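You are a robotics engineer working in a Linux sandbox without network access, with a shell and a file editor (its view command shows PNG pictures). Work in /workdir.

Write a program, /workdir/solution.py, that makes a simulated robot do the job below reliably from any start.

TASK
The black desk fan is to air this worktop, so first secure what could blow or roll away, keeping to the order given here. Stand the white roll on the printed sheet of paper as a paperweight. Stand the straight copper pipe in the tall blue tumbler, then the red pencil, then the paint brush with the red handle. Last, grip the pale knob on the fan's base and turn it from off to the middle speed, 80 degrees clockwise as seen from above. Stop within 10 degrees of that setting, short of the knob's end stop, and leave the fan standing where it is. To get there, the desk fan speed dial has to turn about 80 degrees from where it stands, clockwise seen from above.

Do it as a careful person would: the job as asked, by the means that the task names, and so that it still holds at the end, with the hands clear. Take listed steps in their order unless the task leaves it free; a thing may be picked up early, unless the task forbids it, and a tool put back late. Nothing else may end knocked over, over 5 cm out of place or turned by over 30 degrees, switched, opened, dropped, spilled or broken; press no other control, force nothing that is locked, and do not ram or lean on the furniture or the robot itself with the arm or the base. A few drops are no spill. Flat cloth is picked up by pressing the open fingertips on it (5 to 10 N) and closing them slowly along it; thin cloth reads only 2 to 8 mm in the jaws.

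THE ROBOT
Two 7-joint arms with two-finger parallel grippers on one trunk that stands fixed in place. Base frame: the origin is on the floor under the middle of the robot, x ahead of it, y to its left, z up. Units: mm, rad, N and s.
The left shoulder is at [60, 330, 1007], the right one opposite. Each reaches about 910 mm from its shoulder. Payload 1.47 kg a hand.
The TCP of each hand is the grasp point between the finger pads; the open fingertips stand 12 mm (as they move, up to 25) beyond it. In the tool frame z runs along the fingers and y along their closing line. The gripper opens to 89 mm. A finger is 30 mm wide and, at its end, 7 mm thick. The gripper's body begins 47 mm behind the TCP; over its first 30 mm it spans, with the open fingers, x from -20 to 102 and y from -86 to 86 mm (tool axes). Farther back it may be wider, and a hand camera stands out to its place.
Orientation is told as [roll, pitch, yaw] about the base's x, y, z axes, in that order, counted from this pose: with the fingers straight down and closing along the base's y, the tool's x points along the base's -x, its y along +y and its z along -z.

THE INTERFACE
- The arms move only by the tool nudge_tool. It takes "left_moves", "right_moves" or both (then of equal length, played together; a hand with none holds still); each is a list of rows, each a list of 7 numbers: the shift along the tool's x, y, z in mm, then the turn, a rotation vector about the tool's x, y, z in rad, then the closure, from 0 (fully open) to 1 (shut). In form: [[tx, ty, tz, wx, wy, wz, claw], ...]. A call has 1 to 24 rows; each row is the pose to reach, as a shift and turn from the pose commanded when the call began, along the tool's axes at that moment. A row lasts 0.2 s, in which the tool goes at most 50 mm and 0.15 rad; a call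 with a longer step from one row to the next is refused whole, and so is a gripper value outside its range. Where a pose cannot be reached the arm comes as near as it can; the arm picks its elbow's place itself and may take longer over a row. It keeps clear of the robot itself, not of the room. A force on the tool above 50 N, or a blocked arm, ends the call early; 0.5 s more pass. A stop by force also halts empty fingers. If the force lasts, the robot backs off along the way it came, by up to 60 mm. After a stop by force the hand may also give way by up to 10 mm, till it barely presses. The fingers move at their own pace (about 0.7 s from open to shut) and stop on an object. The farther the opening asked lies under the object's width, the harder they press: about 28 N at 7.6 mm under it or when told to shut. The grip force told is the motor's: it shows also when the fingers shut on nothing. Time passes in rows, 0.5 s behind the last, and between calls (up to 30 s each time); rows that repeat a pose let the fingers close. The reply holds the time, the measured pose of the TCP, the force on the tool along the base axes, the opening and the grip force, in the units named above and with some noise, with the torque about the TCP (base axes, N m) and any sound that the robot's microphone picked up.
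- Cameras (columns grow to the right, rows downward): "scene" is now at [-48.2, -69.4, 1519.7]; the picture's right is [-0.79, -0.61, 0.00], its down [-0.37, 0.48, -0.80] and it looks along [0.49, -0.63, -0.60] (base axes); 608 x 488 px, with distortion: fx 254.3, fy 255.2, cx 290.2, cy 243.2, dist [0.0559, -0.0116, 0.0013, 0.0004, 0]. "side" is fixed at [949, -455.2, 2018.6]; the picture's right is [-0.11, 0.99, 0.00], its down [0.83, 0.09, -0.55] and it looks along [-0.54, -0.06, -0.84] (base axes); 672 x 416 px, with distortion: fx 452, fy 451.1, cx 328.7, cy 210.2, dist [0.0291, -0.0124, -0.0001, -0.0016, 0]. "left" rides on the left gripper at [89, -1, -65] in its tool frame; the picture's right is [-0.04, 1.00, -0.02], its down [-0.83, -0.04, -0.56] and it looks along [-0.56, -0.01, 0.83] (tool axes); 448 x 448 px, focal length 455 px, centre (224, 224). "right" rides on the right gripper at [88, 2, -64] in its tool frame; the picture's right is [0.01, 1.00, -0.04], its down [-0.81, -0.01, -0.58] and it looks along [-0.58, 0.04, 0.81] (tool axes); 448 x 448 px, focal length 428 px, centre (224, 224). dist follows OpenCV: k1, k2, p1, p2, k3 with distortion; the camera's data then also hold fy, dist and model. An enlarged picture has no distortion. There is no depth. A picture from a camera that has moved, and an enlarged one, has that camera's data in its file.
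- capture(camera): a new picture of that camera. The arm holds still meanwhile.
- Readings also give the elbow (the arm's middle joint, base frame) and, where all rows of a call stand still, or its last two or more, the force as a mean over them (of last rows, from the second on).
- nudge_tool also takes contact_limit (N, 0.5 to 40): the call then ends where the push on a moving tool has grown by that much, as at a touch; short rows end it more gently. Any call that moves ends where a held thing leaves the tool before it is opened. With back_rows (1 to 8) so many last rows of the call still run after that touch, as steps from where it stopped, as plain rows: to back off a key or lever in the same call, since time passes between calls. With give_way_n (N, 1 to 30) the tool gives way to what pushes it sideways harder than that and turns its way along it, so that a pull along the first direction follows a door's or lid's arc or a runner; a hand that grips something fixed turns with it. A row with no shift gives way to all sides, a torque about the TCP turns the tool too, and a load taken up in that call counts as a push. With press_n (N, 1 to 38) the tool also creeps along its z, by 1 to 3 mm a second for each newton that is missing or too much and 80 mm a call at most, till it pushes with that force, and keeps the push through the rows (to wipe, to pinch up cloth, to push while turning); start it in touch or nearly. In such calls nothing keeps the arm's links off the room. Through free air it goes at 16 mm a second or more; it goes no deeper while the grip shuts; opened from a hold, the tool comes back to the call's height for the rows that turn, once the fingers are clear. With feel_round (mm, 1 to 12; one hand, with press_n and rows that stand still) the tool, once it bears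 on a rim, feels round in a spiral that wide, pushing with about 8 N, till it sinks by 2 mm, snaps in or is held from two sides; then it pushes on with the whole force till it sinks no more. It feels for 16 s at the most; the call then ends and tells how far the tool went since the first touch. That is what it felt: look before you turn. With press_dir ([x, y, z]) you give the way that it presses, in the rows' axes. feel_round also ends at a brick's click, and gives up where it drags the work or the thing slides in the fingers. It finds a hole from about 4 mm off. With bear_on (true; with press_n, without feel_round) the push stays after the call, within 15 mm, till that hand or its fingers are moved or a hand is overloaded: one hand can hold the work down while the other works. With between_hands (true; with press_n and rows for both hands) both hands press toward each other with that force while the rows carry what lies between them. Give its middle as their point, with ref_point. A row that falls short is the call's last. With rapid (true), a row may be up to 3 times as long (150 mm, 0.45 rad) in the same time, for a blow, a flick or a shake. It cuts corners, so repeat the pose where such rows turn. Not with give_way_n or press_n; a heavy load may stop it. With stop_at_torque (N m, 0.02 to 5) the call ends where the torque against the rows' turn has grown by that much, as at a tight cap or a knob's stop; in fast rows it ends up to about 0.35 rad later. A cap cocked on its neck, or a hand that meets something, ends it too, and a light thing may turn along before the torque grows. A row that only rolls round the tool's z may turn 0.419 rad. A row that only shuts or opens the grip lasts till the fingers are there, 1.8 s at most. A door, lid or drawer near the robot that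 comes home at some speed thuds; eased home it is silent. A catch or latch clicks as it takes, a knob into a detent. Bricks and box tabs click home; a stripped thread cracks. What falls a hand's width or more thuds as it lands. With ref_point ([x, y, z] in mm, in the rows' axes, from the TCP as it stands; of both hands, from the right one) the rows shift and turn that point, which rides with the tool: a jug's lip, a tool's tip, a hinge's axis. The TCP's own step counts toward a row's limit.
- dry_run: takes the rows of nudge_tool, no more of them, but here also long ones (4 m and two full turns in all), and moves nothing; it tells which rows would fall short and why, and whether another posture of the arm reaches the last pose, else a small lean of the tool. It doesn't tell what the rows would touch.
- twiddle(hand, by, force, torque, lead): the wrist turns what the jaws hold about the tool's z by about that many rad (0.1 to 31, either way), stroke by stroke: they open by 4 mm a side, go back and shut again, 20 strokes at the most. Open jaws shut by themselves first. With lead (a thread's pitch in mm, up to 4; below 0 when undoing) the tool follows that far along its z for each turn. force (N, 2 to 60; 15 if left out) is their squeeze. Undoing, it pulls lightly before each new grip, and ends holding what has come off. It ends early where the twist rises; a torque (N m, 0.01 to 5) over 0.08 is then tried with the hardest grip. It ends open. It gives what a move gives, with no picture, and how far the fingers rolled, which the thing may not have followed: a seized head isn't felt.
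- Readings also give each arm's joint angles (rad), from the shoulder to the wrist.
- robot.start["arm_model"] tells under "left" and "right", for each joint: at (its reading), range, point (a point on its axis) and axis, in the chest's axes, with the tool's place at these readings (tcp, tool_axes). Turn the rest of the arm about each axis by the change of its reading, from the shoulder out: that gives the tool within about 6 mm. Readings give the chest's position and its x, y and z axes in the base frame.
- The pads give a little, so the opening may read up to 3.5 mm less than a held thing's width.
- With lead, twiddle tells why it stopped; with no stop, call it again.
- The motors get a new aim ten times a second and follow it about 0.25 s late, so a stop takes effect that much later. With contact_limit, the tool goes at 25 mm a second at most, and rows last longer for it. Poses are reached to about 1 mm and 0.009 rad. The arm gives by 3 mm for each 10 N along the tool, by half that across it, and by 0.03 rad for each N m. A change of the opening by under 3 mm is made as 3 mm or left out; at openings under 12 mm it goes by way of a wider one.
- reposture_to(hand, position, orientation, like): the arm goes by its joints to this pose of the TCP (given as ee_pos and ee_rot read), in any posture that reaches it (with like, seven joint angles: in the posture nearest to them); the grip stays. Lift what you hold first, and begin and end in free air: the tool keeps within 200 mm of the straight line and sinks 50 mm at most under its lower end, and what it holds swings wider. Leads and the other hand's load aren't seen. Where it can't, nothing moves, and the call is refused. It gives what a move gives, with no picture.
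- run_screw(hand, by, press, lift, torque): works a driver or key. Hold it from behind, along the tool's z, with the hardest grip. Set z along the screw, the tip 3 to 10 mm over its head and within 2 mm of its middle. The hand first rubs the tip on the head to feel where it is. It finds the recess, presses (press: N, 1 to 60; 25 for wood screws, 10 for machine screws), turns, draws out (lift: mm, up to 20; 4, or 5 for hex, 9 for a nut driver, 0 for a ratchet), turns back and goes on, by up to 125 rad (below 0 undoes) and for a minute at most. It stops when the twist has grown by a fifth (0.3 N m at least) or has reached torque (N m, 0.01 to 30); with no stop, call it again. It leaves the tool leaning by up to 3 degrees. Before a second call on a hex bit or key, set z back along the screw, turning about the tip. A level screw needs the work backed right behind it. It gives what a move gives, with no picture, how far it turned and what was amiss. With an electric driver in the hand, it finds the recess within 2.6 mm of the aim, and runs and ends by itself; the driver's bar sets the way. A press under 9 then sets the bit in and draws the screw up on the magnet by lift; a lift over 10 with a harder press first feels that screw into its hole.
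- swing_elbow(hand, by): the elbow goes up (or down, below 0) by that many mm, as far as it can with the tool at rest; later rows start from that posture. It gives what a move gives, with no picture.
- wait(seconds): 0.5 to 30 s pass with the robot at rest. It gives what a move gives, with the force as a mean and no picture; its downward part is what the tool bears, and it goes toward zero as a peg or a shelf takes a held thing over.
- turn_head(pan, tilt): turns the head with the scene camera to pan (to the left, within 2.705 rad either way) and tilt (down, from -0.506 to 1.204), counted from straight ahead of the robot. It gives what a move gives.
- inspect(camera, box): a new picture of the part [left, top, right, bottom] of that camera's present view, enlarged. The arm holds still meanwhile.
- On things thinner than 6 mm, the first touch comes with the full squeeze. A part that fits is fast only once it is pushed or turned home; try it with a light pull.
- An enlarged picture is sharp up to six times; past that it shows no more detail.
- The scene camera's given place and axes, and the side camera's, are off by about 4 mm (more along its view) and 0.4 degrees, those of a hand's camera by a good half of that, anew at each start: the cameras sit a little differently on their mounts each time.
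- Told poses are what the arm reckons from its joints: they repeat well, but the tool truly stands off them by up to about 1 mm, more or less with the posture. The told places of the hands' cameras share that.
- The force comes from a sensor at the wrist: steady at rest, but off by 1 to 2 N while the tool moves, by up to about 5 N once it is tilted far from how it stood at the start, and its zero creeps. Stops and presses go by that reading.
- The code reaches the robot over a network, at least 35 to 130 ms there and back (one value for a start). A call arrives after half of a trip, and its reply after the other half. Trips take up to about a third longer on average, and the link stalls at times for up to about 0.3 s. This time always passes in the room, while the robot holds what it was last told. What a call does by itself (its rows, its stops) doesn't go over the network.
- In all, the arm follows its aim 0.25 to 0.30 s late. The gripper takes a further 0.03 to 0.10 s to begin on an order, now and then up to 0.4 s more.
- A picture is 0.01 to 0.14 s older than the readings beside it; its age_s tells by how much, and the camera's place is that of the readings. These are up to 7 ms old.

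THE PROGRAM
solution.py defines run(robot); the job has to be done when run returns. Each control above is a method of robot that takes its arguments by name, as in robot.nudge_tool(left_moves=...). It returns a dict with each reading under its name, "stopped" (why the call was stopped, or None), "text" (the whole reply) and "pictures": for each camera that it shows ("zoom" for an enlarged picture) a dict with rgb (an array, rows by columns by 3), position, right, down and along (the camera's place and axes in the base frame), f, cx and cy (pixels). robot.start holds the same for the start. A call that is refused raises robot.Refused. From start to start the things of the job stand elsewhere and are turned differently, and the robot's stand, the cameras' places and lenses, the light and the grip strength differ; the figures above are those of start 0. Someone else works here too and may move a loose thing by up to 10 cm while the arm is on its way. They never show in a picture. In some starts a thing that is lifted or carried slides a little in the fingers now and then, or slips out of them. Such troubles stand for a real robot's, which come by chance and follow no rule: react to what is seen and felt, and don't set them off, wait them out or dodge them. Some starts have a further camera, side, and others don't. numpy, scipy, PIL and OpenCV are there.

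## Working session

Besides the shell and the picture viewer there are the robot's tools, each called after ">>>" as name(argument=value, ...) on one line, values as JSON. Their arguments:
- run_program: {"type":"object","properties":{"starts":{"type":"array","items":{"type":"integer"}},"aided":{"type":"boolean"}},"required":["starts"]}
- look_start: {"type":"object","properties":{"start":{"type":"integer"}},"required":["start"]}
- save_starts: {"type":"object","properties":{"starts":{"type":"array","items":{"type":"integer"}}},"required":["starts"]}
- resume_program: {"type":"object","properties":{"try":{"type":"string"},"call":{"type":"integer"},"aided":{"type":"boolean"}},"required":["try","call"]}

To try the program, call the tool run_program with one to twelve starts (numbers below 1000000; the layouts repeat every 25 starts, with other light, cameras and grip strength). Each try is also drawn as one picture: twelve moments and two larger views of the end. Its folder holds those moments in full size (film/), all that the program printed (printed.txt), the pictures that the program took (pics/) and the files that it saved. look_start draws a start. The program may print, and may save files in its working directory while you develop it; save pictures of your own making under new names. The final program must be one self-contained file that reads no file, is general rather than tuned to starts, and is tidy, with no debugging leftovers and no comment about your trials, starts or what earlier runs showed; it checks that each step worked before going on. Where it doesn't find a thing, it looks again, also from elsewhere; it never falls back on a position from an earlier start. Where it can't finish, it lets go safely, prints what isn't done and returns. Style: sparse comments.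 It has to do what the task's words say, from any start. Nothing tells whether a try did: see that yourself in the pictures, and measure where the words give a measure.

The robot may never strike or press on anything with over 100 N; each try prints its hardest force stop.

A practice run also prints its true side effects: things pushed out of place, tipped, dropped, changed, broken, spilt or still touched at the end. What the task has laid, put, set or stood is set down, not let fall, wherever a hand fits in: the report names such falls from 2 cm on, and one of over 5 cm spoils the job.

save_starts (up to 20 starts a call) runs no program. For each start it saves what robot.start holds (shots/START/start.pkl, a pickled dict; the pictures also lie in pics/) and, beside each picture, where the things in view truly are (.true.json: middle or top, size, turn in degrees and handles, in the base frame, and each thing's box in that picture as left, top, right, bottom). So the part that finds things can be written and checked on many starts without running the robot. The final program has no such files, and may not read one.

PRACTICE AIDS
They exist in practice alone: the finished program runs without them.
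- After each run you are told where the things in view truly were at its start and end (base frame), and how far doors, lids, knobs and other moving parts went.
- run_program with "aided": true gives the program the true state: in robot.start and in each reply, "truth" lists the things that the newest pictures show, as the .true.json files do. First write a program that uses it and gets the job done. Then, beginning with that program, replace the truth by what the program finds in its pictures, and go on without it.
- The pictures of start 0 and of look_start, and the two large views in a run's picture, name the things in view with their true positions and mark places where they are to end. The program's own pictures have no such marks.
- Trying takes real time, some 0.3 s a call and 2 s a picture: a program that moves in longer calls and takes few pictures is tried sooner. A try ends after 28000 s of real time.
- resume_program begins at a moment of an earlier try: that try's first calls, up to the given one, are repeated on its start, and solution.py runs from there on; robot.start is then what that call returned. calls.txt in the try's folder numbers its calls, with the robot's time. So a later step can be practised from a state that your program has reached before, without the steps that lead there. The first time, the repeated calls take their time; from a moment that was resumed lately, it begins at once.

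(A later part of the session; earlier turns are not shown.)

```bash
cd /workdir && cat src/e_stereo.py src/f_vision.py; cat dev/x_log.py dev/tr.sh dev/t48.py
```

```text
# ---------------------------------------------------------------- depth from pairs of pictures

def stereo_depth(a, b, nearest=190.0):
    x = unit(b.eye - a.eye)
    y = unit(np.cross(a.axes[:, 2], x))
    axes, f = np.c_[x, y, np.cross(x, y)], a.f
    span = int(f * norm(b.eye - a.eye) / nearest) // 16 * 16 + 16
    rays = a.rays(a.pixels()) @ axes
    flat = f * rays[:, :2] / rays[:, 2:]
    centre = [span, 0] - flat.min(0)
    lens = np.array([[f, 0, centre[0]], [0, f, centre[1]], [0, 0, 1]])
    size = tuple(int(v) + 2 for v in flat.max(0) + centre)
    warps = [lens @ axes.T @ p.axes @ np.linalg.inv(p.lens) for p in (a, b)]
    pair = [cv2.warpPerspective(cv2.GaussianBlur(p.rgb, (0, 0), 0.7), warp, size) for p, warp in zip((a, b), warps)]
    matcher = cv2.StereoSGBM_create(0, span, 5, P1=300, P2=2400, disp12MaxDiff=1, preFilterCap=63, uniquenessRatio=8,
                                    speckleWindowSize=40, speckleRange=1, mode=cv2.STEREO_SGBM_MODE_HH)
    columns, rows = np.round(flat + centre).astype(int).T
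    disparity = matcher.compute(*pair)[rows, columns] / 16
    return f * norm(b.eye - a.eye) / np.where(disparity > 1, disparity, np.nan) / rays[:, 2]


def cloud_of(pictures):
    """The points on which both other pictures agree with the middle one, and their colours."""
    before, middle, after = pictures
    first, second = stereo_depth(middle, before), stereo_depth(middle, after)
    good = (np.abs(first - second) < 0.025 * first) & (middle.hidden.ravel() == 0)
    points = middle.eye + middle.rays(middle.pixels()) * (first + second)[:, None] / 2
    return points[good], middle.rgb.reshape(-1, 3)[good]
# ---------------------------------------------------------------- finding things in pictures

COLOUR = {"roll": "white", "sheet": "white", "tumbler": "blue", "pipe": "copper", "pencil": "red", "brush": "red"}
COLOURED_SHARE = {"pipe": 1.0, "pencil": 0.84, "brush": 0.57}
ROLL_HOLE = 0.44
MOUTH = np.array([[x, y, 1] for x, y in product(np.linspace(-0.36, 0.36, 19), repeat=2) if np.hypot(x, y) < 0.37])
FLOOR = MOUTH * [0.88, 0.88, 0.03]


@dataclass
class Sighting:
    thing: Thing
    misfit: float


def colour_mask(picture, colour):
    shades = cv2.GaussianBlur(picture.rgb.astype(np.float32), (0, 0), 0.8) / picture.grey
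    r, g, b = np.moveaxis(shades, -1, 0)
    most, least = shades.max(-1), shades.min(-1)
    saturation, hue = (most - least) / (most + 0.05), (g - b) / (r - least + 1e-3)
    warm = (r == most) & (r > 0.4)
    masks = {"white": (least > 1.5) & (saturation < 0.2),
             "blue": b - np.maximum(r, g) > 0.08 * (b + 0.05),
             "copper": warm & (saturation > 0.3) & (hue > 0.2) & (hue < 0.65),
             "red": warm & (saturation > 0.33) & (hue > -0.35) & (hue <= 0.2)}
    return (masks[colour] & (picture.hidden == 0)).astype(np.uint8)


def disc(radius):
    return cv2.getStructuringElement(cv2.MORPH_ELLIPSE, (2 * max(1, round(radius)) + 1,) * 2)


def blobs(picture, mask, least=25):
    """For each larger patch of the mask: its pixels, and whether it is wholly in view."""
    blind = cv2.dilate(picture.hidden, disc(2), borderType=cv2.BORDER_CONSTANT, borderValue=1)
    outlines = cv2.findContours(mask, cv2.RETR_EXTERNAL, cv2.CHAIN_APPROX_SIMPLE)[0]
    for outline in sorted(outlines, key=cv2.contourArea)[-8:]:
        patch = cv2.drawContours(np.zeros_like(mask), [outline], 0, 1, -1)
        if patch.sum() >= least:
            yield np.argwhere(patch)[:, ::-1], not (patch & blind).any()


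def fit_rod(picture, name, pixels, level):
    size = np.array(USUAL_SIZE[name], float)
    points = picture.on_level(pixels, level + 0.6 * size[2])
    centre = points.mean(0)
    axis = np.linalg.eigh(np.cov(points.T))[1][:, 2]
    along, across = (points - centre) @ axis, (points - centre) @ np.cross(UP, axis)
    low, high = np.percentile(along, [0.5, 99.5])
    centre += axis * (low + high) / 2
    size[:2], misfit = ((high - low) / COLOURED_SHARE[name], across.std() * 12 ** 0.5 - 2), 0.0
    if name == "brush":
        parts = np.array_split(across[np.argsort(along)], 8)
        widths = np.array([np.ptp(part) for part in parts]) + 3 * picture.depth(centre) / picture.f
        axis, size[1] = axis * (1 if widths[0] > widths[-1] else -1), max(widths[[0, -1]])
        centre -= axis * (size[0] - high + low) / 2
        misfit = max(0, widths[1:-1].min() / size[1] - 0.55) / 0.25
    return Thing(name, None, size).at([*centre[:2], level], bearing(axis)), misfit


def fit_sheet(picture, name, pixels, level, behind=0):
    points = picture.on_level(cv2.convexHull(pixels.astype(np.int32))[:, 0], level)
    centre, sides, angle = cv2.minAreaRect(points[:, :2].astype(np.float32))
    sheet = Thing(name, None, np.array([max(sides), min(sides), 0.5]))
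    sheet = sheet.at([*centre, level], rad(angle if sides[0] > sides[1] else angle + 90))
    return sheet, abs(1 - len(pixels) / max((picture.cover(sheet.corners()) > behind).sum(), 1)) / 0.15


def fit_cylinder(picture, name, pixels, level):
    """Match the reach of a standing cylinder's outline in all directions."""
    directions = heading(np.linspace(0, 2 * np.pi, 36, endpoint=False))[:, :2].T
    reach = (pixels @ directions).max(0)
    width, _, height = USUAL_SIZE[name]
    guess = picture.on_level(pixels.mean(0)[None], level + height / 2)[0]
    scale = picture.depth(guess) / picture.f

    def model(p):
        return Thing(name, pose_of([p[0], p[1], level]), p[[2, 2, 3]])

    def misses(p):
        return np.r_[((picture.project(model(p).corners()) @ directions).max(0) - reach) * scale,
                     (p[2] - width) / 10, (p[3] - p[2] * height / width) / 3]

    fit = least_squares(misses, [*guess[:2], width, height], loss="soft_l1", max_nfev=20)
    filled = len(pixels) / max(picture.cover(model(fit.x).corners()).sum(), 1)
    return model(fit.x), max(np.abs(fit.fun).mean() / 2.5, (1 - filled) / 0.25)


def fit_roll(picture, name, pixels, level):
    """Its outline can be much the same standing or lying; the hole on top tells that it stands."""
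    roll, misfit = fit_cylinder(picture, name, pixels, level)
    hole = picture.cover(roll.foot + roll.size * UP + 8 * heading(np.arange(7.0)))
    return roll, misfit + ((hole & colour_mask(picture, "white")).sum() > 0.5 * hole.sum())


def slopes(picture, blur, floor):
    """The brightness slope down and to the right, nearing length 1 where it is well over the floor."""
    shades = np.sqrt(picture.rgb.mean(2, np.float32))
    slope = np.array([ndimage.gaussian_filter(shades, blur, order) * blur for order in ((1, 0), (0, 1))])
    return slope / (np.hypot(*slope) + floor)


def roll_edges():
    """Points on the edges of a roll of size 1 seen from x, their directions, and which show only with the end face."""
    ring = heading(rad(np.arange(-75, 285, 15))) / 2
    flanks = [heading(rad(side)) / 2 + z * UP for side, z in product((-84, 84), np.linspace(-0.45, 0.45, 10))]
    points = np.r_[ring[:11] - UP / 2, ring + UP / 2, ring[::2] * ROLL_HOLE + UP / 2]
    directions = np.r_[unit(np.cross(UP, points)), [UP] * len(flanks)]
    return np.r_[points, flanks], directions, np.repeat([False, True, False], [22, 25, len(flanks)])


def edge_support(picture, blur, middles, axes, sizes):
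    points, directions, on_face = roll_edges()
    facing = ((picture.eye - middles) * axes).sum(1, keepdims=True)
    across = unit(np.cross(axes, picture.eye - middles))
    frames = np.stack([np.cross(across, axes), across, axes * np.sign(facing)], 1)
    points = middles[:, None] + (points * sizes[:, None]) @ frames
    pixels = picture.project(points)
    x, y = unit(picture.project(points + directions @ frames) - pixels).T
    slope = slopes(picture, blur, 0.04) * (picture.hidden == 0)
    down, right = [ndimage.map_coordinates(part, pixels.T[::-1], order=1) for part in slope]
    support = np.abs(right * y - down * x) - np.abs(right * x + down * y)
    return np.average(support.T, 1, ~on_face | (np.abs(facing) > sizes[:, 2:]))


def trace_roll(pictures, world, rng):
    """Find the roll, standing or lying, by its edges in several pictures; this also works against the white sheet."""
    size = world.things["roll"].size if "roll" in world.things else np.array(USUAL_SIZE["roll"])
    white = np.concatenate([picture.on_level(np.argwhere(filled_mask(picture, "roll"))[:, ::-1], world.level + 40)
                            for picture in pictures])
    white = white[(world.inland(white) > -120) & (world.reach(white) < 1020)]
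    if not len(white):
        return []

    def rolls(guesses):
        x, y, yaw, scale, lying = guesses.T
        middles = np.c_[x, y, world.level + scale * np.where(lying, size[0], size[2]) / 2]
        return middles, np.where(lying[:, None], heading(yaw), UP), scale[:, None] * size

    count = 16000
    guesses = np.c_[rng.choice(white[:, :2], count), rng.uniform(0, np.pi, count),
                    np.ones(count), rng.random(count) < 0.85]
    for blur, spread in ((3.5, 5), (2.5, 2.5), (1.8, 1.2), (1.4, 0.5), (1.4, 0)):
        support = np.array([edge_support(picture, blur, *rolls(guesses)) for picture in pictures])
        best = np.argsort(-support.sum(0))[:80]
        guesses = np.repeat(guesses[best], 40, 0) + spread * rng.normal(0, [1, 1, 0.025, 0.003, 0], (3200, 5))
    middle, axis, size = [part[0] for part in rolls(guesses)]
    axes = turn(UP * bearing(axis)) @ turn([0, np.arccos(axis[2]), 0])
    roll = Thing("roll", pose_of(middle - axis * size[2] / 2, axes), size)
    second, first = np.sort(np.r_[0, support[:, best[0]]])[-2:]
    return [Sighting(roll, max((1 - second) / 0.55, (0.58 - first) / 0.04))]


def filled_mask(picture, name):
    """Print, holes and the tumbler's dim inside are filled in."""
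    mask = cv2.morphologyEx(colour_mask(picture, COLOUR[name]), cv2.MORPH_CLOSE, disc(1))
    for outline in cv2.findContours(mask, cv2.RETR_EXTERNAL, cv2.CHAIN_APPROX_SIMPLE)[0]:
        cv2.drawContours(mask, [cv2.convexHull(outline) if name == "tumbler" else outline], 0, 1, -1)
    return mask


def shown_share(picture, thing, granted=1):
    """The share of the thing's place in the picture that has its colour, with so many more pixels granted."""
    length, width, height = thing.size
    if thing.name in RODS:
        coloured = length * COLOURED_SHARE[thing.name]
        middle = pose_of([(length - coloured) / 2 * (thing.name == "brush"), 0, 0])
        thing = Thing(thing.name, thing.pose @ middle, np.array([coloured, min(width, 12), height]))
    place = picture.cover(thing.corners()) > picture.hidden
    near = cv2.dilate(filled_mask(picture, thing.name), disc(5 * picture.f / norm(picture.eye - thing.middle)))
    return (near[place].sum() + granted) / (place.sum() + granted)


def sightings(picture, name, world):
    """What may be the named thing, the likeliest first. A misfit under 1 is a sure sighting."""
    usual, per_mm = np.array(USUAL_SIZE[name]), picture.f / max(picture.eye[2] - world.level, 200)
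    if name in RODS:
        mask, fit = cv2.morphologyEx(colour_mask(picture, COLOUR[name]), cv2.MORPH_CLOSE, disc(3 * per_mm)), fit_rod
    else:
        mask, fit = filled_mask(picture, name), {"sheet": fit_sheet, "tumbler": fit_cylinder, "roll": fit_roll}[name]
        if name == "sheet" and "roll" in world.things and picture.shows(world.things["roll"].middle):
            behind = cv2.dilate(picture.cover(world.things["roll"].corners()), disc(5 * per_mm))
            mask, fit = mask & (1 - behind), partial(fit_sheet, behind=behind)
        mask = cv2.morphologyEx(mask, cv2.MORPH_OPEN, disc(7 * per_mm))
    found = []
    for pixels, whole in blobs(picture, mask):
        if picture.rays(pixels)[:, 2].max() < -0.15:
            thing, misfit = fit(picture, name, pixels, world.level)
            if world.inland(thing.foot) > -120 and world.reach(thing.foot) < 1020:
                misfit = max(misfit, (np.abs(thing.size - usual) / (0.12 * usual + 5)).max())
                found.append(Sighting(thing, misfit + (0 if whole else 1)))
    return sorted(found, key=lambda sighting: sighting.misfit)


def inside_colours(picture, tumbler, grid, blur):
    columns, rows = picture.project(tumbler.foot + grid * tumbler.size).T
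    shades = np.log(cv2.GaussianBlur(picture.rgb.astype(np.float32), (0, 0), blur) / picture.grey + 0.1)
    return np.array([ndimage.map_coordinates(shades[..., k], [rows, columns], order=1) for k in range(3)]).T


def mouth_view(picture, tumbler):
    colours = inside_colours(picture, tumbler, MOUTH, 3)
    return colours - colours.mean()


def floor_clutter(picture, tumbler):
    """How surely something covers each point of the tumbler's floor, which looks dark grey where it is bare."""
    colours = inside_colours(picture, tumbler, FLOOR, 1.5)
    oddness = norm(colours - colours.mean(1, keepdims=True)) + np.maximum(0, colours.mean(1) + 0.8)
    return np.clip((oddness - np.percentile(oddness, 15)) / 0.1 - 0.3, 0, 1)


def shows_more(before, after):
    """Whether the later view of the mouth has colours that were not at or near their place before."""
    changes = np.where(norm(MOUTH[:, None] - MOUTH) < 0.085, norm(after[:, None] - before), np.inf).min(1)
    return np.percentile(changes, 95) > 0.25


def knob_outline(picture, knob):
    ring = heading(np.linspace(0, 2 * np.pi, 40))
    drum = np.r_[0.5 * ring, 0.475 * ring + 0.42 * UP] * knob.size[0]
    ridge = np.array(list(product((-0.46, 0.46), (-0.12, 0.12), (0.42, 0.81)))) * knob.size[0]
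    return picture.cover(apply(knob.pose, drum)) | picture.cover(apply(knob.pose, ridge))


def edge_flux(picture, blur):
    """Summed over a patch, this gives how much of the patch's outline runs along an edge from dark to pale."""
    down, right = slopes(picture, blur, 0.4)
    return -np.float32(np.gradient(down, axis=0) + np.gradient(right, axis=1))


def fit_knob(picture, fan):
    per_mm = picture.f / picture.depth(fan.foot)

    def match(flux, scale, twist):
        scaled = replace(fan, size=fan.size * scale).at(fan.foot, fan.yaw + twist)
        knob = knob_of(scaled)
        outline = knob_outline(picture, knob)
        left, top, width, height = cv2.boundingRect(outline)
        if not width:
            return -np.inf, fan
        scores = cv2.matchTemplate(flux, np.float32(outline[top:top + height, left:left + width]), cv2.TM_CCORR)
        _, score, _, corner = cv2.minMaxLoc(scores)
        foot = picture.on_level([picture.project(knob.foot) + corner - [left, top]], knob.foot[2])[0]
        return score / (1.6 * (width + height)), scaled.at([*foot[:2], fan.foot[2]], scaled.yaw)

    rounds = (0.9, 0.05, range(-90, 90, 12)), (0.5, 0.02, range(-90, 90, 6)), (0.3, 0.008, range(-7, 8))
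    for blur, growth, twists in rounds:
        flux = edge_flux(picture, max(blur * per_mm, 0.8))
        score, fan = max((match(flux, 1 + growth * k, twist) for k in range(-2, 3) for twist in rad(twists)),
                         key=lambda result: result[0])
    return Sighting(knob_of(fan), max((1 - score) / 0.45, abs(fan.size[2] / 400 - 1) / 0.2))


def fit_fan(points, level):
    """The fan is the tallest thing on the worktop. Where no motor shows behind its guard, it faces the robot."""
    heights = points[:, 2] - level
    high = points[(heights > 320) & (heights < 480)]
    if len(high) < 100:
        return None
    some = high[::len(high) // 300 + 1]
    crown = some[np.argmax((norm(some[:, None] - some) < 90).sum(1))]
    height = np.percentile(high[norm(high - crown) < 130, 2], 97) - level
    near = np.unique(np.round(points[(norm((points - crown)[:, :2]) < 190) & (heights > 215)] / 10), axis=0) * 10

    def model(p):
        return Thing("fan", None, np.full(3, p[3])).at([p[0], p[1], level] + 0.07 * p[3] * heading(p[2]), p[2])

    fits = [least_squares(lambda p: model(p).distance(near) + 6, [*crown[:2], yaw, height], loss="cauchy", f_scale=8,
                          x_scale=[10, 10, 0.1, 10], max_nfev=25) for yaw in np.arange(8) * np.pi / 4]
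    return model(min(fits, key=lambda fit: fit.cost * (4 + np.cos(fit.x[2] - bearing(crown)))).x)


def chart(world, triples):
    clouds = [cloud_of(triple) for triple in triples]
    points = np.concatenate([points for points, _ in clouds])
    near = norm(points[:, :2]) < 1450
    counts, edges = np.histogram(points[near, 2], np.arange(600, 1200, 5))
    world.level = edges[np.argmax(ndimage.gaussian_filter1d(counts, 2))] + 2.5
    plain = []
    for cloud, colours in clouds:
        flat = np.abs(cloud[:, 2] - world.level) < 20
        shades = colours / np.median(colours[flat] if flat.any() else [[1, 1, 1]], 0)
        plain.append(((shades > 0.55) & (shades < 1.5)).all(1))
    kept = near & (points[:, 2] > world.level - 30)
    world.worktop = Worktop(world.level, points[kept], np.concatenate(plain)[kept])
    pictures = [picture for triple in triples for picture in triple[::2]]
    pictures = [picture for picture in pictures if picture.balance(world)]
    for name in USUAL_SIZE:
        found = sorted((s for picture in pictures for s in sightings(picture, name, world)), key=lambda s: s.misfit)
        world.leads[name] = found
        if found and found[0].misfit < 2:
            world.things[name] = found[0].thing
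    fan = fit_fan(points[kept & (world.inland(points) > 0)], world.level)
    if fan:
        world.things.update(fan=fan, knob=knob_of(fan))
    world.worktop.discount(world.things.values())
import pickle, traceback, time
LOG=[]; TRUTH={}; TEXT=[]
np.set_printoptions(precision=1,suppress=True,linewidth=200)
def note(*a): TEXT.append(' '.join(str(x) for x in a))
def stack(): return '>'.join(f.name for f in traceback.extract_stack()[:-2] if f.filename==stack.__code__.co_filename and f.name not in('run','wrapper','picture','call','line','follow','_run','<lambda>','attempt','persist','weigh_sheet_down','stand_in_tumbler','get_ready','try_seat','__exit__','set_knob','approach','go','travel'))
_picture=Arm.picture
def picture(self,zoom=1):
    p=_picture(self,zoom); rd=self.body.readings
    LOG.append((self.side,dict({k:v for k,v in rd.items() if k not in('pictures','arm_model')},tag=CUR[0]+' '+stack().replace('>spot','').split('>')[-1]),dict(rd['pictures'][self.side if zoom==1 else 'zoom'],position=p.eye),p.hidden))
    note('   PIC',len(LOG)-1,self.side,LOG[-1][1]['tag']); return p
Arm.picture=picture
_call=Body.call
def call(self,control,**a):
    try: r=_call(self,control,**a)
    except Trouble as e: note('   REFUSED',stack(),str(e)[:150]); raise
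    TRUTH.update({t['name']:t for t in r.get('truth',[])}); N[0]+=1
    CALLS.append((N[0],control,{s:(r.get(s+'_joint angles'),r.get(s+'_finger_gap')) for s in SIDES},[(x.side,x.load.name,x.load.pose,x.load.size) for x in self.arms if x.load],a.get('like')))
    if control not in('capture','inspect'):
        s=a.get('hand') or ('left' if 'left_moves' in a else 'right'); A=np.array
        note(f"  {N[0]} t{r['t']}",control[:5],s[0],stack(),A(r[s+'_ee_pos']),'F',A(r[s+'_force']),'M',np.round(r[s+'_moment'],2).tolist(),'g',r[s+'_finger_gap'],('STOP '+str(r['stopped'])[:90]) if r['stopped'] else '',r.get('heard') or '')
    return r
Body.call=call
CUR=['']; N=[0]; CALLS=[]
def traced(name,show=lambda a,r:''):
    f=globals()[name]
    def wrapper(*a,**k):
        names=[x for x in a if isinstance(x,str)]; old=CUR[0]
        if names: CUR[0]=names[0]
        t=time.process_time()
        try: r=f(*a,**k)
        except Exception as e: note('!!',name,names,type(e).__name__,e); raise
        finally: CUR[0]=old
        note('==',name,names,show(a,r),f'cpu{time.process_time()-t:.0f}'); return r
    globals()[name]=wrapper
def sh_thing(t): return f'{t.foot} yaw {np.degrees(t.yaw):.0f} {t.size} {"" if t.upright else "LYING"}'
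traced('find',lambda a,r:sh_thing(r))
traced('plan_pick',lambda a,p:f"{p.arm.side} tilt {np.degrees(np.arccos(-p.grip.pose[2,2])):.0f} {'u' if p.grip.pose[2,0]>0 else 'd'} along {p.grip.point[0]:.0f} skew {p.grip.skew:.1f} open {p.grip.opening:.0f} cost {p.cost:.1f} {'RELAY' if p.relay is not None else ''}")
traced('feel_level',lambda a,r:a[0].world.level)
traced('survey',lambda a,r:f'{a[0].world.level} '+' | '.join(n+' '+sh_thing(t) for n,t in a[0].world.things.items()))
traced('insert',lambda a,r:r); traced('grasp'); traced('set_down'); traced('stroke',lambda a,r:f'{np.degrees(a[1]):.1f} -> {np.degrees(r):.1f}'); traced('free_hands')
_travel=Arm.travel
def travel(self,goal):
    try: return _travel(self,goal)
    except NoWay as e: note('   NOWAY',e); raise
Arm.travel=travel
_spot=spot
def spot(arm,name,close=True):
    p,f=_spot(arm,name,close); TEXT[-1]+=f" {'' if close else 'wide'} el{np.degrees(np.arcsin(-p.axes[2,2])):.0f} "+str([round(float(x.misfit),1) for x in f[:3]]); return p,f
_differ=shows_more
def shows_more(a,b): note('== differ',np.round(np.percentile(np.where(norm(MOUTH[:, None] - MOUTH) < 0.085, norm(b[:, None] - a), np.inf).min(1),95),2)); return _differ(a,b)
_share=shown_share
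def shown_share(p,t,**k):
    r=_share(p,t,**k)
    if t.size[2]>0: note('== share',t.name,round(float(r),2))
    return r
traced('calibrate',lambda a,r:f'{a[0].side} {a[0].mount_error}')
_persist=Job.persist
def persist(self,step):
    def wrapper():
        try: return step()
        except Exception as e: note('TROUBLE',type(e).__name__,e,'' if isinstance(e,Trouble) else traceback.format_exc()); WORLDS.append((N[0],plain(self.world))); raise
    return _persist(self,wrapper)
Job.persist=persist; WORLDS=[]
def plain(w): return w.level,{n:(t.pose.copy(),t.size.copy()) for n,t in w.things.items()}
def run(robot):
    job=Job(robot)
    try: job.run()
    except Exception: note(traceback.format_exc()); raise
    finally:
        WORLDS.append((N[0],plain(job.world)))
        pickle.dump((dict(robot.start),LOG,WORLDS,CALLS),open('log.pkl','wb')); open('log.txt','w').write('\n'.join(TEXT)+'\n')
#!/bin/bash
cd /workdir/runs; for d in $1*; do echo "## $d pics $(grep -c PIC $d/log.txt) wide $(grep -c ' wide ' $d/log.txt) relay $(grep -c RELAY $d/log.txt) differ $(grep '== differ' $d/log.txt | cut -d' ' -f3 | tr '\n' ' ') tshare $(grep '== share tumbler' $d/log.txt | cut -d' ' -f4 | tr '\n' ' ')"; grep -n 'TROUBLE\|Error\|NOWAY' $d/log.txt | cut -c1-150; done
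# t48 RUN from to [fanyaw] : clearances of logged postures
from reb import *
np.set_printoptions(precision=2,suppress=True,linewidth=200)
body,P=rebuild(sys.argv[1]); w=body.world; C=body.D[3]; f=w.things['fan']
fans=[f]+[f.at(f.foot,rad(float(y))) for y in sys.argv[4:]]; prev=None
for n,ctl,rd,load,like in C[int(sys.argv[2])-2:int(sys.argv[3])]:
    if rd['left'][0] is None: continue
    if prev:
        s=max(SIDES,key=lambda s:norm(np.array(rd[s][0])-prev[s][0])); arm=body.arms[SIDES.index(s)]
        q=np.linspace(prev[s][0],rd[s][0],8); c,r=arm.chain.balls(q,hand_balls(rd[s][1],arm.camera))
        print(n,q[-1],*[f'{(F.distance(c)-r).min():.0f}@{(F.distance(c)-r).min(0).argmin()}' for F in fans])
    prev=rd
```

```bash
cd /workdir && cat dev/ed.py dev/reb.py; ls runs | tail -15; grep -n "stroke\|find \['knob'\]\|== survey" runs/036_start422/log.txt | cut -c1-600; tail -60 runs/036_start422/log.txt | cut -c1-170
```

```text
def sub(f,a,b,n=1):
    f='/workdir/'+f; s=open(f).read(); assert a in s,(f,a); open(f,'w').write(s.replace(a,b) if n==0 else s.replace(a,b,n))
def cut(f,a,b,new):
    """replace from a up to (not including) b; b=None -> end"""
    f='/workdir/'+f; s=open(f).read(); i=s.index(a); j=len(s) if b is None else s.index(b,i); open(f,'w').write(s[:i]+new+s[j:])
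# rebuild(run) -> Body on a Fake robot with the run's world
from fake import *
def rebuild(run,k=-1):
    D=pickle.load(open(f'/workdir/runs/{run}/log.pkl','rb')); st,P,T=survey_log(f'/workdir/runs/{run}/log.pkl'); c=f'/tmp/w_{run}.pkl'
    if os.path.exists(c): w=pickle.load(open(c,'rb'))
    else:
        n=sum('survey' in p.rd['tag'] for p in P)
        w=World([Chain(st,k).shoulder for k in SIDES]); chart(w,[P[k:k+3] for k in range(0,n,3)]); pickle.dump(w,open(c,'wb'))
    r=Fake(st); r.q={k:PARKED.copy() for k in SIDES}; body=Body(r); body.world.__dict__.update(w.__dict__); body.readings.update(r.state())
    body.first=dict(w.things); w=body.world; lv,th=D[2][k][1]
    for t in body.first.values(): t.pose=shifted(t.pose,(lv-w.level)*UP)
    w.level=lv; grey={}
    for p in P: p.grey=grey.get(p.side,np.full(3,85,np.float32)); p.balance(w); grey[p.side]=p.grey; p.tag=p.rd['tag']
    w.things={n:Thing(n,*v) for n,v in th.items()}; body.D=D
    return body,P
034_start409
034_start410
035_start339
036_start412
036_start413
036_start414
036_start415
036_start416
036_start417
036_start418
036_start419
036_start420
036_start421
036_start422
036_start423
54:== survey [] 902.5 roll [ 699.4 -876.   902.5] yaw 0 [70.  70.  95.8]  | sheet [  422.9 -1043.8   902.5] yaw 119 [211.8 148.7   0.5]  | tumbler [ 162.6 -881.6  902.5] yaw 0 [ 73.1  73.1 179.6]  | pipe [ 304.5 -843.6  902.5] yaw -141 [119.7  16.5  14. ]  | pencil [ 423.4 -583.   902.5] yaw 106 [129.   14.6   7. ]  | brush [ 550.8 -861.3  902.5] yaw -46 [211.3  45.8  17. ]  | fan [    5.7 -1113.8   902.5] yaw 163 [391.8 391.8 391.8]  | knob [    5.7 -1113.8   938.4] yaw 163 [31.7 31.7 25.7]  cpu8
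275:== find ['knob'] [   11.8 -1137.6   940.3] yaw 175 [31.1 31.1 25.2]  cpu1
281:== find ['knob'] [   12.3 -1136.7   940.5] yaw 175 [31.3 31.3 25.4]  cpu1
282:  232 t354.1 nudge r stroke>approach_knob>jaws [  -88.4 -1055.9  1008.9] F [0.8 1.1 0.6] M [0.02, 0.1, -0.2] g 50.8  
283:  233 t355.2 repos r stroke>approach_knob>swing>reposture [  -30.6 -1101.2   987.6] F [0.9 0.9 0.2] M [-0.02, 0.08, -0.17] g 50.8  
284:  234 t358.0 nudge r stroke>feel [    7.3 -1133.    964.9] F [0.7 0.8 0.9] M [0.04, 0.12, -0.15] g 50.8  
285:  235 t359.6 nudge r stroke>jaws [    8.  -1132.7   964. ] F [2.4 2.9 0.7] M [0.03, 0.13, -0.14] g 30.2  
286:  236 t361.8 nudge r stroke [    9.1 -1131.9   964. ] F [1.4 0.  0.4] M [-0.09, 0.06, -0.24] g 30.2  
287:  237 t363.2 nudge r stroke>jaws [    9.  -1131.9   964. ] F [1.2 1.  0.5] M [0.02, 0.08, -0.21] g 51.5  
288:  238 t364.6 nudge r stroke [   -8.8 -1087.2   986.8] F [1.5 0.8 0.1] M [-0.01, 0.07, -0.24] g 51.5  
289:== stroke [] 80.0 -> 26.7 cpu1
290:  239 t366.2 repos r stroke>approach_knob>swing>reposture [  -24.5 -1102.   1014.5] F [1.  1.  0.4] M [0.01, 0.08, -0.2] g 51.5  
291:  240 t367.1 repos r stroke>approach_knob>swing>reposture [  -39.3 -1110.   1038.1] F [1.7 1.3 0.5] M [0.03, 0.1, -0.3] g 51.5  
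292:  241 t368.0 repos r stroke>approach_knob>swing>reposture [  -52.4 -1110.4  1053.2] F [1.2 1.2 0.5] M [0.01, 0.1, -0.25] g 51.5  
293:  242 t369.8 repos r stroke>approach_knob>swing>reposture [  -68.4 -1104.4  1066.9] F [1.  1.  0.6] M [0.03, 0.11, -0.21] g 51.5  
294:  243 t371.6 repos r stroke>approach_knob>swing>reposture [  -31.5 -1101.7   988.5] F [0.9 0.7 0.3] M [0.0, 0.09, -0.17] g 51.5  
295:  244 t375.1 nudge r stroke>feel [    7.1 -1132.2   963.1] F [1.  1.1 0.5] M [-0.01, 0.11, -0.22] g 51.5  
296:  245 t376.8 nudge r stroke>jaws [    7.3 -1132.    963. ] F [1.5 1.7 0.6] M [0.0, 0.11, -0.22] g 31.0  
297:  246 t379.0 nudge r stroke [    9.  -1131.2   963. ] F [-0.3  0.6  0.4] M [-0.06, 0.14, -0.27] g 31.0  
298:  247 t380.6 nudge r stroke>jaws [    9.4 -1130.7   963. ] F [0.5 0.3 0.4] M [0.07, 0.0, -0.19] g 51.1  click
299:  248 t382.0 nudge r stroke [   -8.4 -1086.6   985.5] F [1.3 1.  0.3] M [0.01, 0.09, -0.23] g 51.1  
300:== stroke [] 53.3 -> 26.6 cpu1
301:  249 t383.6 repos r stroke>approach_knob>swing>reposture [  -21.2 -1098.7  1010.6] F [1.4 1.1 0.5] M [0.01, 0.1, -0.26] g 51.1  
302:  250 t384.5 repos r stroke>approach_knob>swing>reposture [  -34.7 -1103.1  1029.1] F [1.4 1.2 0.8] M [0.04, 0.13, -0.25] g 51.1  
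303:  251 t385.5 repos r stroke>approach_knob>swing>reposture [  -51.9 -1100.2  1040.9] F [0.7 0.9 0.2] M [-0.03, 0.08, -0.15] g 51.1  
304:  252 t386.4 repos r stroke>approach_knob>swing>reposture [  -39.8 -1104.   1010.5] F [1.1 0.4 0.6] M [0.02, 0.11, -0.15] g 51.1  
305:  253 t388.2 repos r stroke>approach_knob>swing>reposture [  -30.6 -1101.2   987.9] F [1.  0.9 0.5] M [0.0, 0.11, -0.19] g 51.1  
306:  254 t391.8 nudge r stroke>feel [    6.8 -1133.2   964.1] F [1.  0.8 0.5] M [0.0, 0.11, -0.18] g 51.1  
307:  255 t393.4 nudge r stroke>jaws [    7.6 -1132.9   964.1] F [2.7 2.8 0.6] M [0.0, 0.13, -0.14] g 31.0  
308:  256 t395.6 nudge r stroke [    8.8 -1131.7   963.9] F [2.6 0.1 0.6] M [0.02, 0.08, -0.25] g 31.0  
309:  257 t397.0 nudge r stroke>jaws [    8.7 -1131.7   964. ] F [1.4 0.8 0.6] M [0.05, 0.1, -0.23] g 51.1  
310:  258 t398.4 nudge r stroke [  -10.4 -1087.1   986.9] F [2.  0.3 0.1] M [0.02, 0.09, -0.29] g 51.1  
311:== stroke [] 26.7 -> 27.0 cpu0
316:== find ['knob'] [   11.5 -1138.    940.5] yaw 86 [31.3 31.3 25.4]  cpu1
326:== find ['knob'] [   12.2 -1137.1   940.5] yaw 85 [31.3 31.3 25.4]  cpu1
327:  272 t414.8 nudge r stroke>approach_knob>jaws [  -88.2 -1057.1  1009.3] F [0.8 0.9 0.6] M [0.02, 0.1, -0.18] g 50.8  
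328:  273 t416.0 repos r stroke>approach_knob>swing>reposture [  -48.1 -1086.4   998.1] F [1.  1.1 0.7] M [0.02, 0.11, -0.22] g 50.8  
329:  274 t417.0 repos r stroke>approach_knob>swing>reposture [  -23.7 -1094.9   988. ] F [1.6 0.6 0.4] M [-0.01, 0.1, -0.24] g 50.8  
330:  275 t420.6 nudge r stroke>feel [    7.9 -1132.8   963.6] F [1.2 1.  0.4] M [-0.01, 0.11, -0.23] g 50.8  
331:  276 t422.0 nudge r stroke>jaws [    7.9 -1132.9   964. ] F [ 3.1 -0.9  0.4] M [-0.03, 0.1, -0.26] g 31.0  
332:  277 t423.3 nudge r stroke [    7.4 -1133.3   964. ] F [3.1 2.8 1.4] M [0.06, 0.17, -0.22] g 31.0  
333:  278 t424.9 nudge r stroke>jaws [    6.5 -1133.    963.6] F [1.  1.1 0.4] M [-0.02, 0.1, -0.22] g 51.1  
334:  279 t427.1 nudge r stroke [  -29.4 -1101.8   986.6] F [0.5 1.1 0.5] M [-0.01, 0.08, -0.17] g 51.1  
335:== stroke [] -9.5 -> -9.4 cpu0
341:== find ['knob'] [   11.1 -1138.3   940.5] yaw 95 [31.3 31.3 25.4]  cpu1
349:== find ['knob'] [    9.3 -1138.5   940.8] yaw 95 [31.6 31.6 25.6]  cpu1
  253 t388.2 repos r stroke>approach_knob>swing>reposture [  -30.6 -1101.2   987.9] F [1.  0.9 0.5] M [0.0, 0.11, -0.19] g 51.1  
  254 t391.8 nudge r stroke>feel [    6.8 -1133.2   964.1] F [1.  0.8 0.5] M [0.0, 0.11, -0.18] g 51.1  
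  255 t393.4 nudge r stroke>jaws [    7.6 -1132.9   964.1] F [2.7 2.8 0.6] M [0.0, 0.13, -0.14] g 31.0  
  256 t395.6 nudge r stroke [    8.8 -1131.7   963.9] F [2.6 0.1 0.6] M [0.02, 0.08, -0.25] g 31.0  
  257 t397.0 nudge r stroke>jaws [    8.7 -1131.7   964. ] F [1.4 0.8 0.6] M [0.05, 0.1, -0.23] g 51.1  
  258 t398.4 nudge r stroke [  -10.4 -1087.1   986.9] F [2.  0.3 0.1] M [0.02, 0.09, -0.29] g 51.1  
== stroke [] 26.7 -> 27.0 cpu0
  259 t400.1 nudge r ridge_bearing>find>face>jaws [  -10.3 -1087.2   987.4] F [1.5 0.5 0.5] M [0.06, 0.09, -0.23] g 88.9  
  260 t401.1 repos r ridge_bearing>find>face>swing>reposture [  -31.4 -1064.1   995.6] F [1.5 0.6 0.6] M [0.04, 0.09, -0.24] g 88.9  
  261 t402.3 repos r ridge_bearing>find>face>swing>reposture [  -55.7 -1026.8  1009.3] F [0.9 1.  0.4] M [0.03, 0.06, -0.21] g 88.9  
   PIC 40 right knob find  el40 [0.8]
== find ['knob'] [   11.5 -1138.    940.5] yaw 86 [31.3 31.3 25.4]  cpu1
  263 t404.5 repos r ridge_bearing>find>face>swing>reposture [  -39.1 -1029.6  1019.9] F [1.8 0.9 0.7] M [0.07, 0.07, -0.29] g 88.9  
  264 t405.7 repos r ridge_bearing>find>face>swing>reposture [  -12.7 -1011.2  1009.8] F [1.5 0.9 0.5] M [0.04, 0.05, -0.24] g 88.9  
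   PIC 41 right knob find  el40 [1.2]
  266 t407.4 repos r ridge_bearing>find>face>swing>reposture [  -34.9 -1050.6  1039.1] F [1.6 1.2 0.7] M [0.08, 0.05, -0.29] g 88.9  
  267 t409.2 repos r ridge_bearing>find>face>swing>reposture [  -46.2 -1070.8  1052. ] F [1.4 1.  0.7] M [0.09, 0.06, -0.24] g 88.9  
  268 t410.1 repos r ridge_bearing>find>face>swing>reposture [  -57.1 -1080.1  1053.7] F [1.9 1.  0.4] M [0.06, 0.04, -0.33] g 88.9  
  269 t411.2 repos r ridge_bearing>find>face>swing>reposture [  -71.4 -1078.5  1041.1] F [1.1 0.8 0.5] M [0.04, 0.07, -0.19] g 88.9  
  270 t412.2 repos r ridge_bearing>find>face>swing>reposture [  -88.2 -1057.3  1010.1] F [0.2 0.8 0.7] M [0.03, 0.09, -0.12] g 88.9  
   PIC 42 right knob find  el40 [0.5]
== find ['knob'] [   12.2 -1137.1   940.5] yaw 85 [31.3 31.3 25.4]  cpu1
  272 t414.8 nudge r stroke>approach_knob>jaws [  -88.2 -1057.1  1009.3] F [0.8 0.9 0.6] M [0.02, 0.1, -0.18] g 50.8  
  273 t416.0 repos r stroke>approach_knob>swing>reposture [  -48.1 -1086.4   998.1] F [1.  1.1 0.7] M [0.02, 0.11, -0.22] g 50.8  
  274 t417.0 repos r stroke>approach_knob>swing>reposture [  -23.7 -1094.9   988. ] F [1.6 0.6 0.4] M [-0.01, 0.1, -0.24] g 50.8  
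  275 t420.6 nudge r stroke>feel [    7.9 -1132.8   963.6] F [1.2 1.  0.4] M [-0.01, 0.11, -0.23] g 50.8  
  276 t422.0 nudge r stroke>jaws [    7.9 -1132.9   964. ] F [ 3.1 -0.9  0.4] M [-0.03, 0.1, -0.26] g 31.0  
  277 t423.3 nudge r stroke [    7.4 -1133.3   964. ] F [3.1 2.8 1.4] M [0.06, 0.17, -0.22] g 31.0  
  278 t424.9 nudge r stroke>jaws [    6.5 -1133.    963.6] F [1.  1.1 0.4] M [-0.02, 0.1, -0.22] g 51.1  
  279 t427.1 nudge r stroke [  -29.4 -1101.8   986.6] F [0.5 1.1 0.5] M [-0.01, 0.08, -0.17] g 51.1  
== stroke [] -9.5 -> -9.4 cpu0
  280 t428.8 nudge r ridge_bearing>find>face>jaws [  -29.4 -1101.8   986.7] F [0.9 1.1 0.4] M [-0.02, 0.08, -0.21] g 88.9  
  281 t430.0 repos r ridge_bearing>find>face>swing>reposture [  -39.7 -1089.2  1001.2] F [1.4 1.1 0.5] M [0.01, 0.11, -0.26] g 88.9  
  282 t431.2 repos r ridge_bearing>find>face>swing>reposture [  -49.6 -1066.   1009.9] F [1.2 1.  0.6] M [0.03, 0.08, -0.24] g 88.9  
  283 t433.1 repos r ridge_bearing>find>face>swing>reposture [  -55.  -1027.4  1009.9] F [1.4 1.1 0.9] M [0.08, 0.11, -0.26] g 88.9  
   PIC 43 right knob find  el40 [0.8]
== find ['knob'] [   11.1 -1138.3   940.5] yaw 95 [31.3 31.3 25.4]  cpu1
  285 t435.4 repos r ridge_bearing>find>face>swing>reposture [  -96.8 -1001.1   949.9] F [1.6 0.7 0.4] M [-0.03, 0.16, -0.2] g 88.9  
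  286 t437.6 repos r ridge_bearing>find>face>swing>reposture [ -151.6 -1000.1  1017.1] F [1.4 0.1 0.6] M [0.05, 0.11, -0.17] g 88.9  
  287 t439.1 repos r ridge_bearing>find>face>swing>reposture [ -128.6 -1006.   1004. ] F [1.3 0.2 0.3] M [0.01, 0.08, -0.15] g 88.9  
  288 t440.3 repos r ridge_bearing>find>face>swing>reposture [  -82.1 -1014.6  1006. ] F [1.7 0.4 0.6] M [0.06, 0.07, -0.19] g 88.9  
  289 t441.3 repos r ridge_bearing>find>face>swing>reposture [  -27.7 -1016.4  1007.6] F [ 2.  -0.3  0.7] M [0.09, 0.05, -0.28] g 88.9  
  290 t442.4 repos r ridge_bearing>find>face>swing>reposture [   31.2 -1010.5  1009.4] F [1.8 0.4 1. ] M [0.14, 0.03, -0.24] g 88.9  
   PIC 44 right knob find  el40 [0.6]
== find ['knob'] [    9.3 -1138.5   940.8] yaw 95 [31.6 31.6 25.6]  cpu1
== free_hands []  cpu0
== free_hands []  cpu0
  292 t445.4 repos r park>swing>reposture [   10.8 -1021.2  1023.6] F [1.8 0.7 0.5] M [0.04, 0.04, -0.24] g 88.9  
  293 t447.2 repos r park>swing>reposture [  -11.3 -1030.5  1042. ] F [2.  0.7 0.6] M [0.06, 0.05, -0.26] g 88.9  
  294 t448.1 repos r park>swing>reposture [  -33.6 -1036.3  1063.2] F [ 2.7  1.8 -1.1] M [0.11, 0.14, -0.18] g 88.9  
  295 t449.0 repos r park>swing>reposture [  -53.7 -1038.7  1085.1] F [ 0.4  4.  -4.3] M [0.08, 0.24, 0.09] g 88.6  
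  296 t450.0 repos r park>swing>reposture [  -75.1 -1038.1  1113.8] F [-0.2  4.7 -1.4] M [-0.01, 0.13, -0.04] g 88.9  
  297 t450.9 repos r park>swing>reposture [  -91.8 -1036.   1142.2] F [1.5 0.2 0.2] M [0.01, 0.07, -0.19] g 88.9  
  298 t452.1 repos r park>swing>reposture [ -123.4 -1022.7  1188.8] F [1.9 0.2 0.4] M [0.05, 0.08, -0.23] g 88.9  
  299 t453.4 repos r park>swing>reposture [-161.7 -988.1 1255.8] F [1.3 0.1 0.5] M [0.05, 0.07, -0.16] g 88.9  
  300 t454.4 repos r park>swing>reposture [   77.8 -1016.5  1332.3] F [ 2.5 -0.3  1.2] M [0.18, 0.16, -0.31] g 88.9  
  301 t455.5 repos r park>swing>reposture [ 292.1 -926.1 1444.8] F [2.2 1.1 0.4] M [-0.04, 0.13, -0.31] g 88.9  
  302 t457.4 repos r park>swing>reposture [ 414.  -731.9 1578.3] F [1.  1.1 1.1] M [0.05, 0.16, -0.23] g 88.9  
  303 t458.7 repos r park>swing>reposture [ 396.6 -506.1 1692. ] F [0.8 1.3 1. ] M [0.02, 0.16, -0.2] g 88.9  
  304 t460.6 repos r park>swing>reposture [ 256.9 -330.7 1756.1] F [0.  1.2 0.8] M [0.0, 0.13, -0.18] g 88.9  
```

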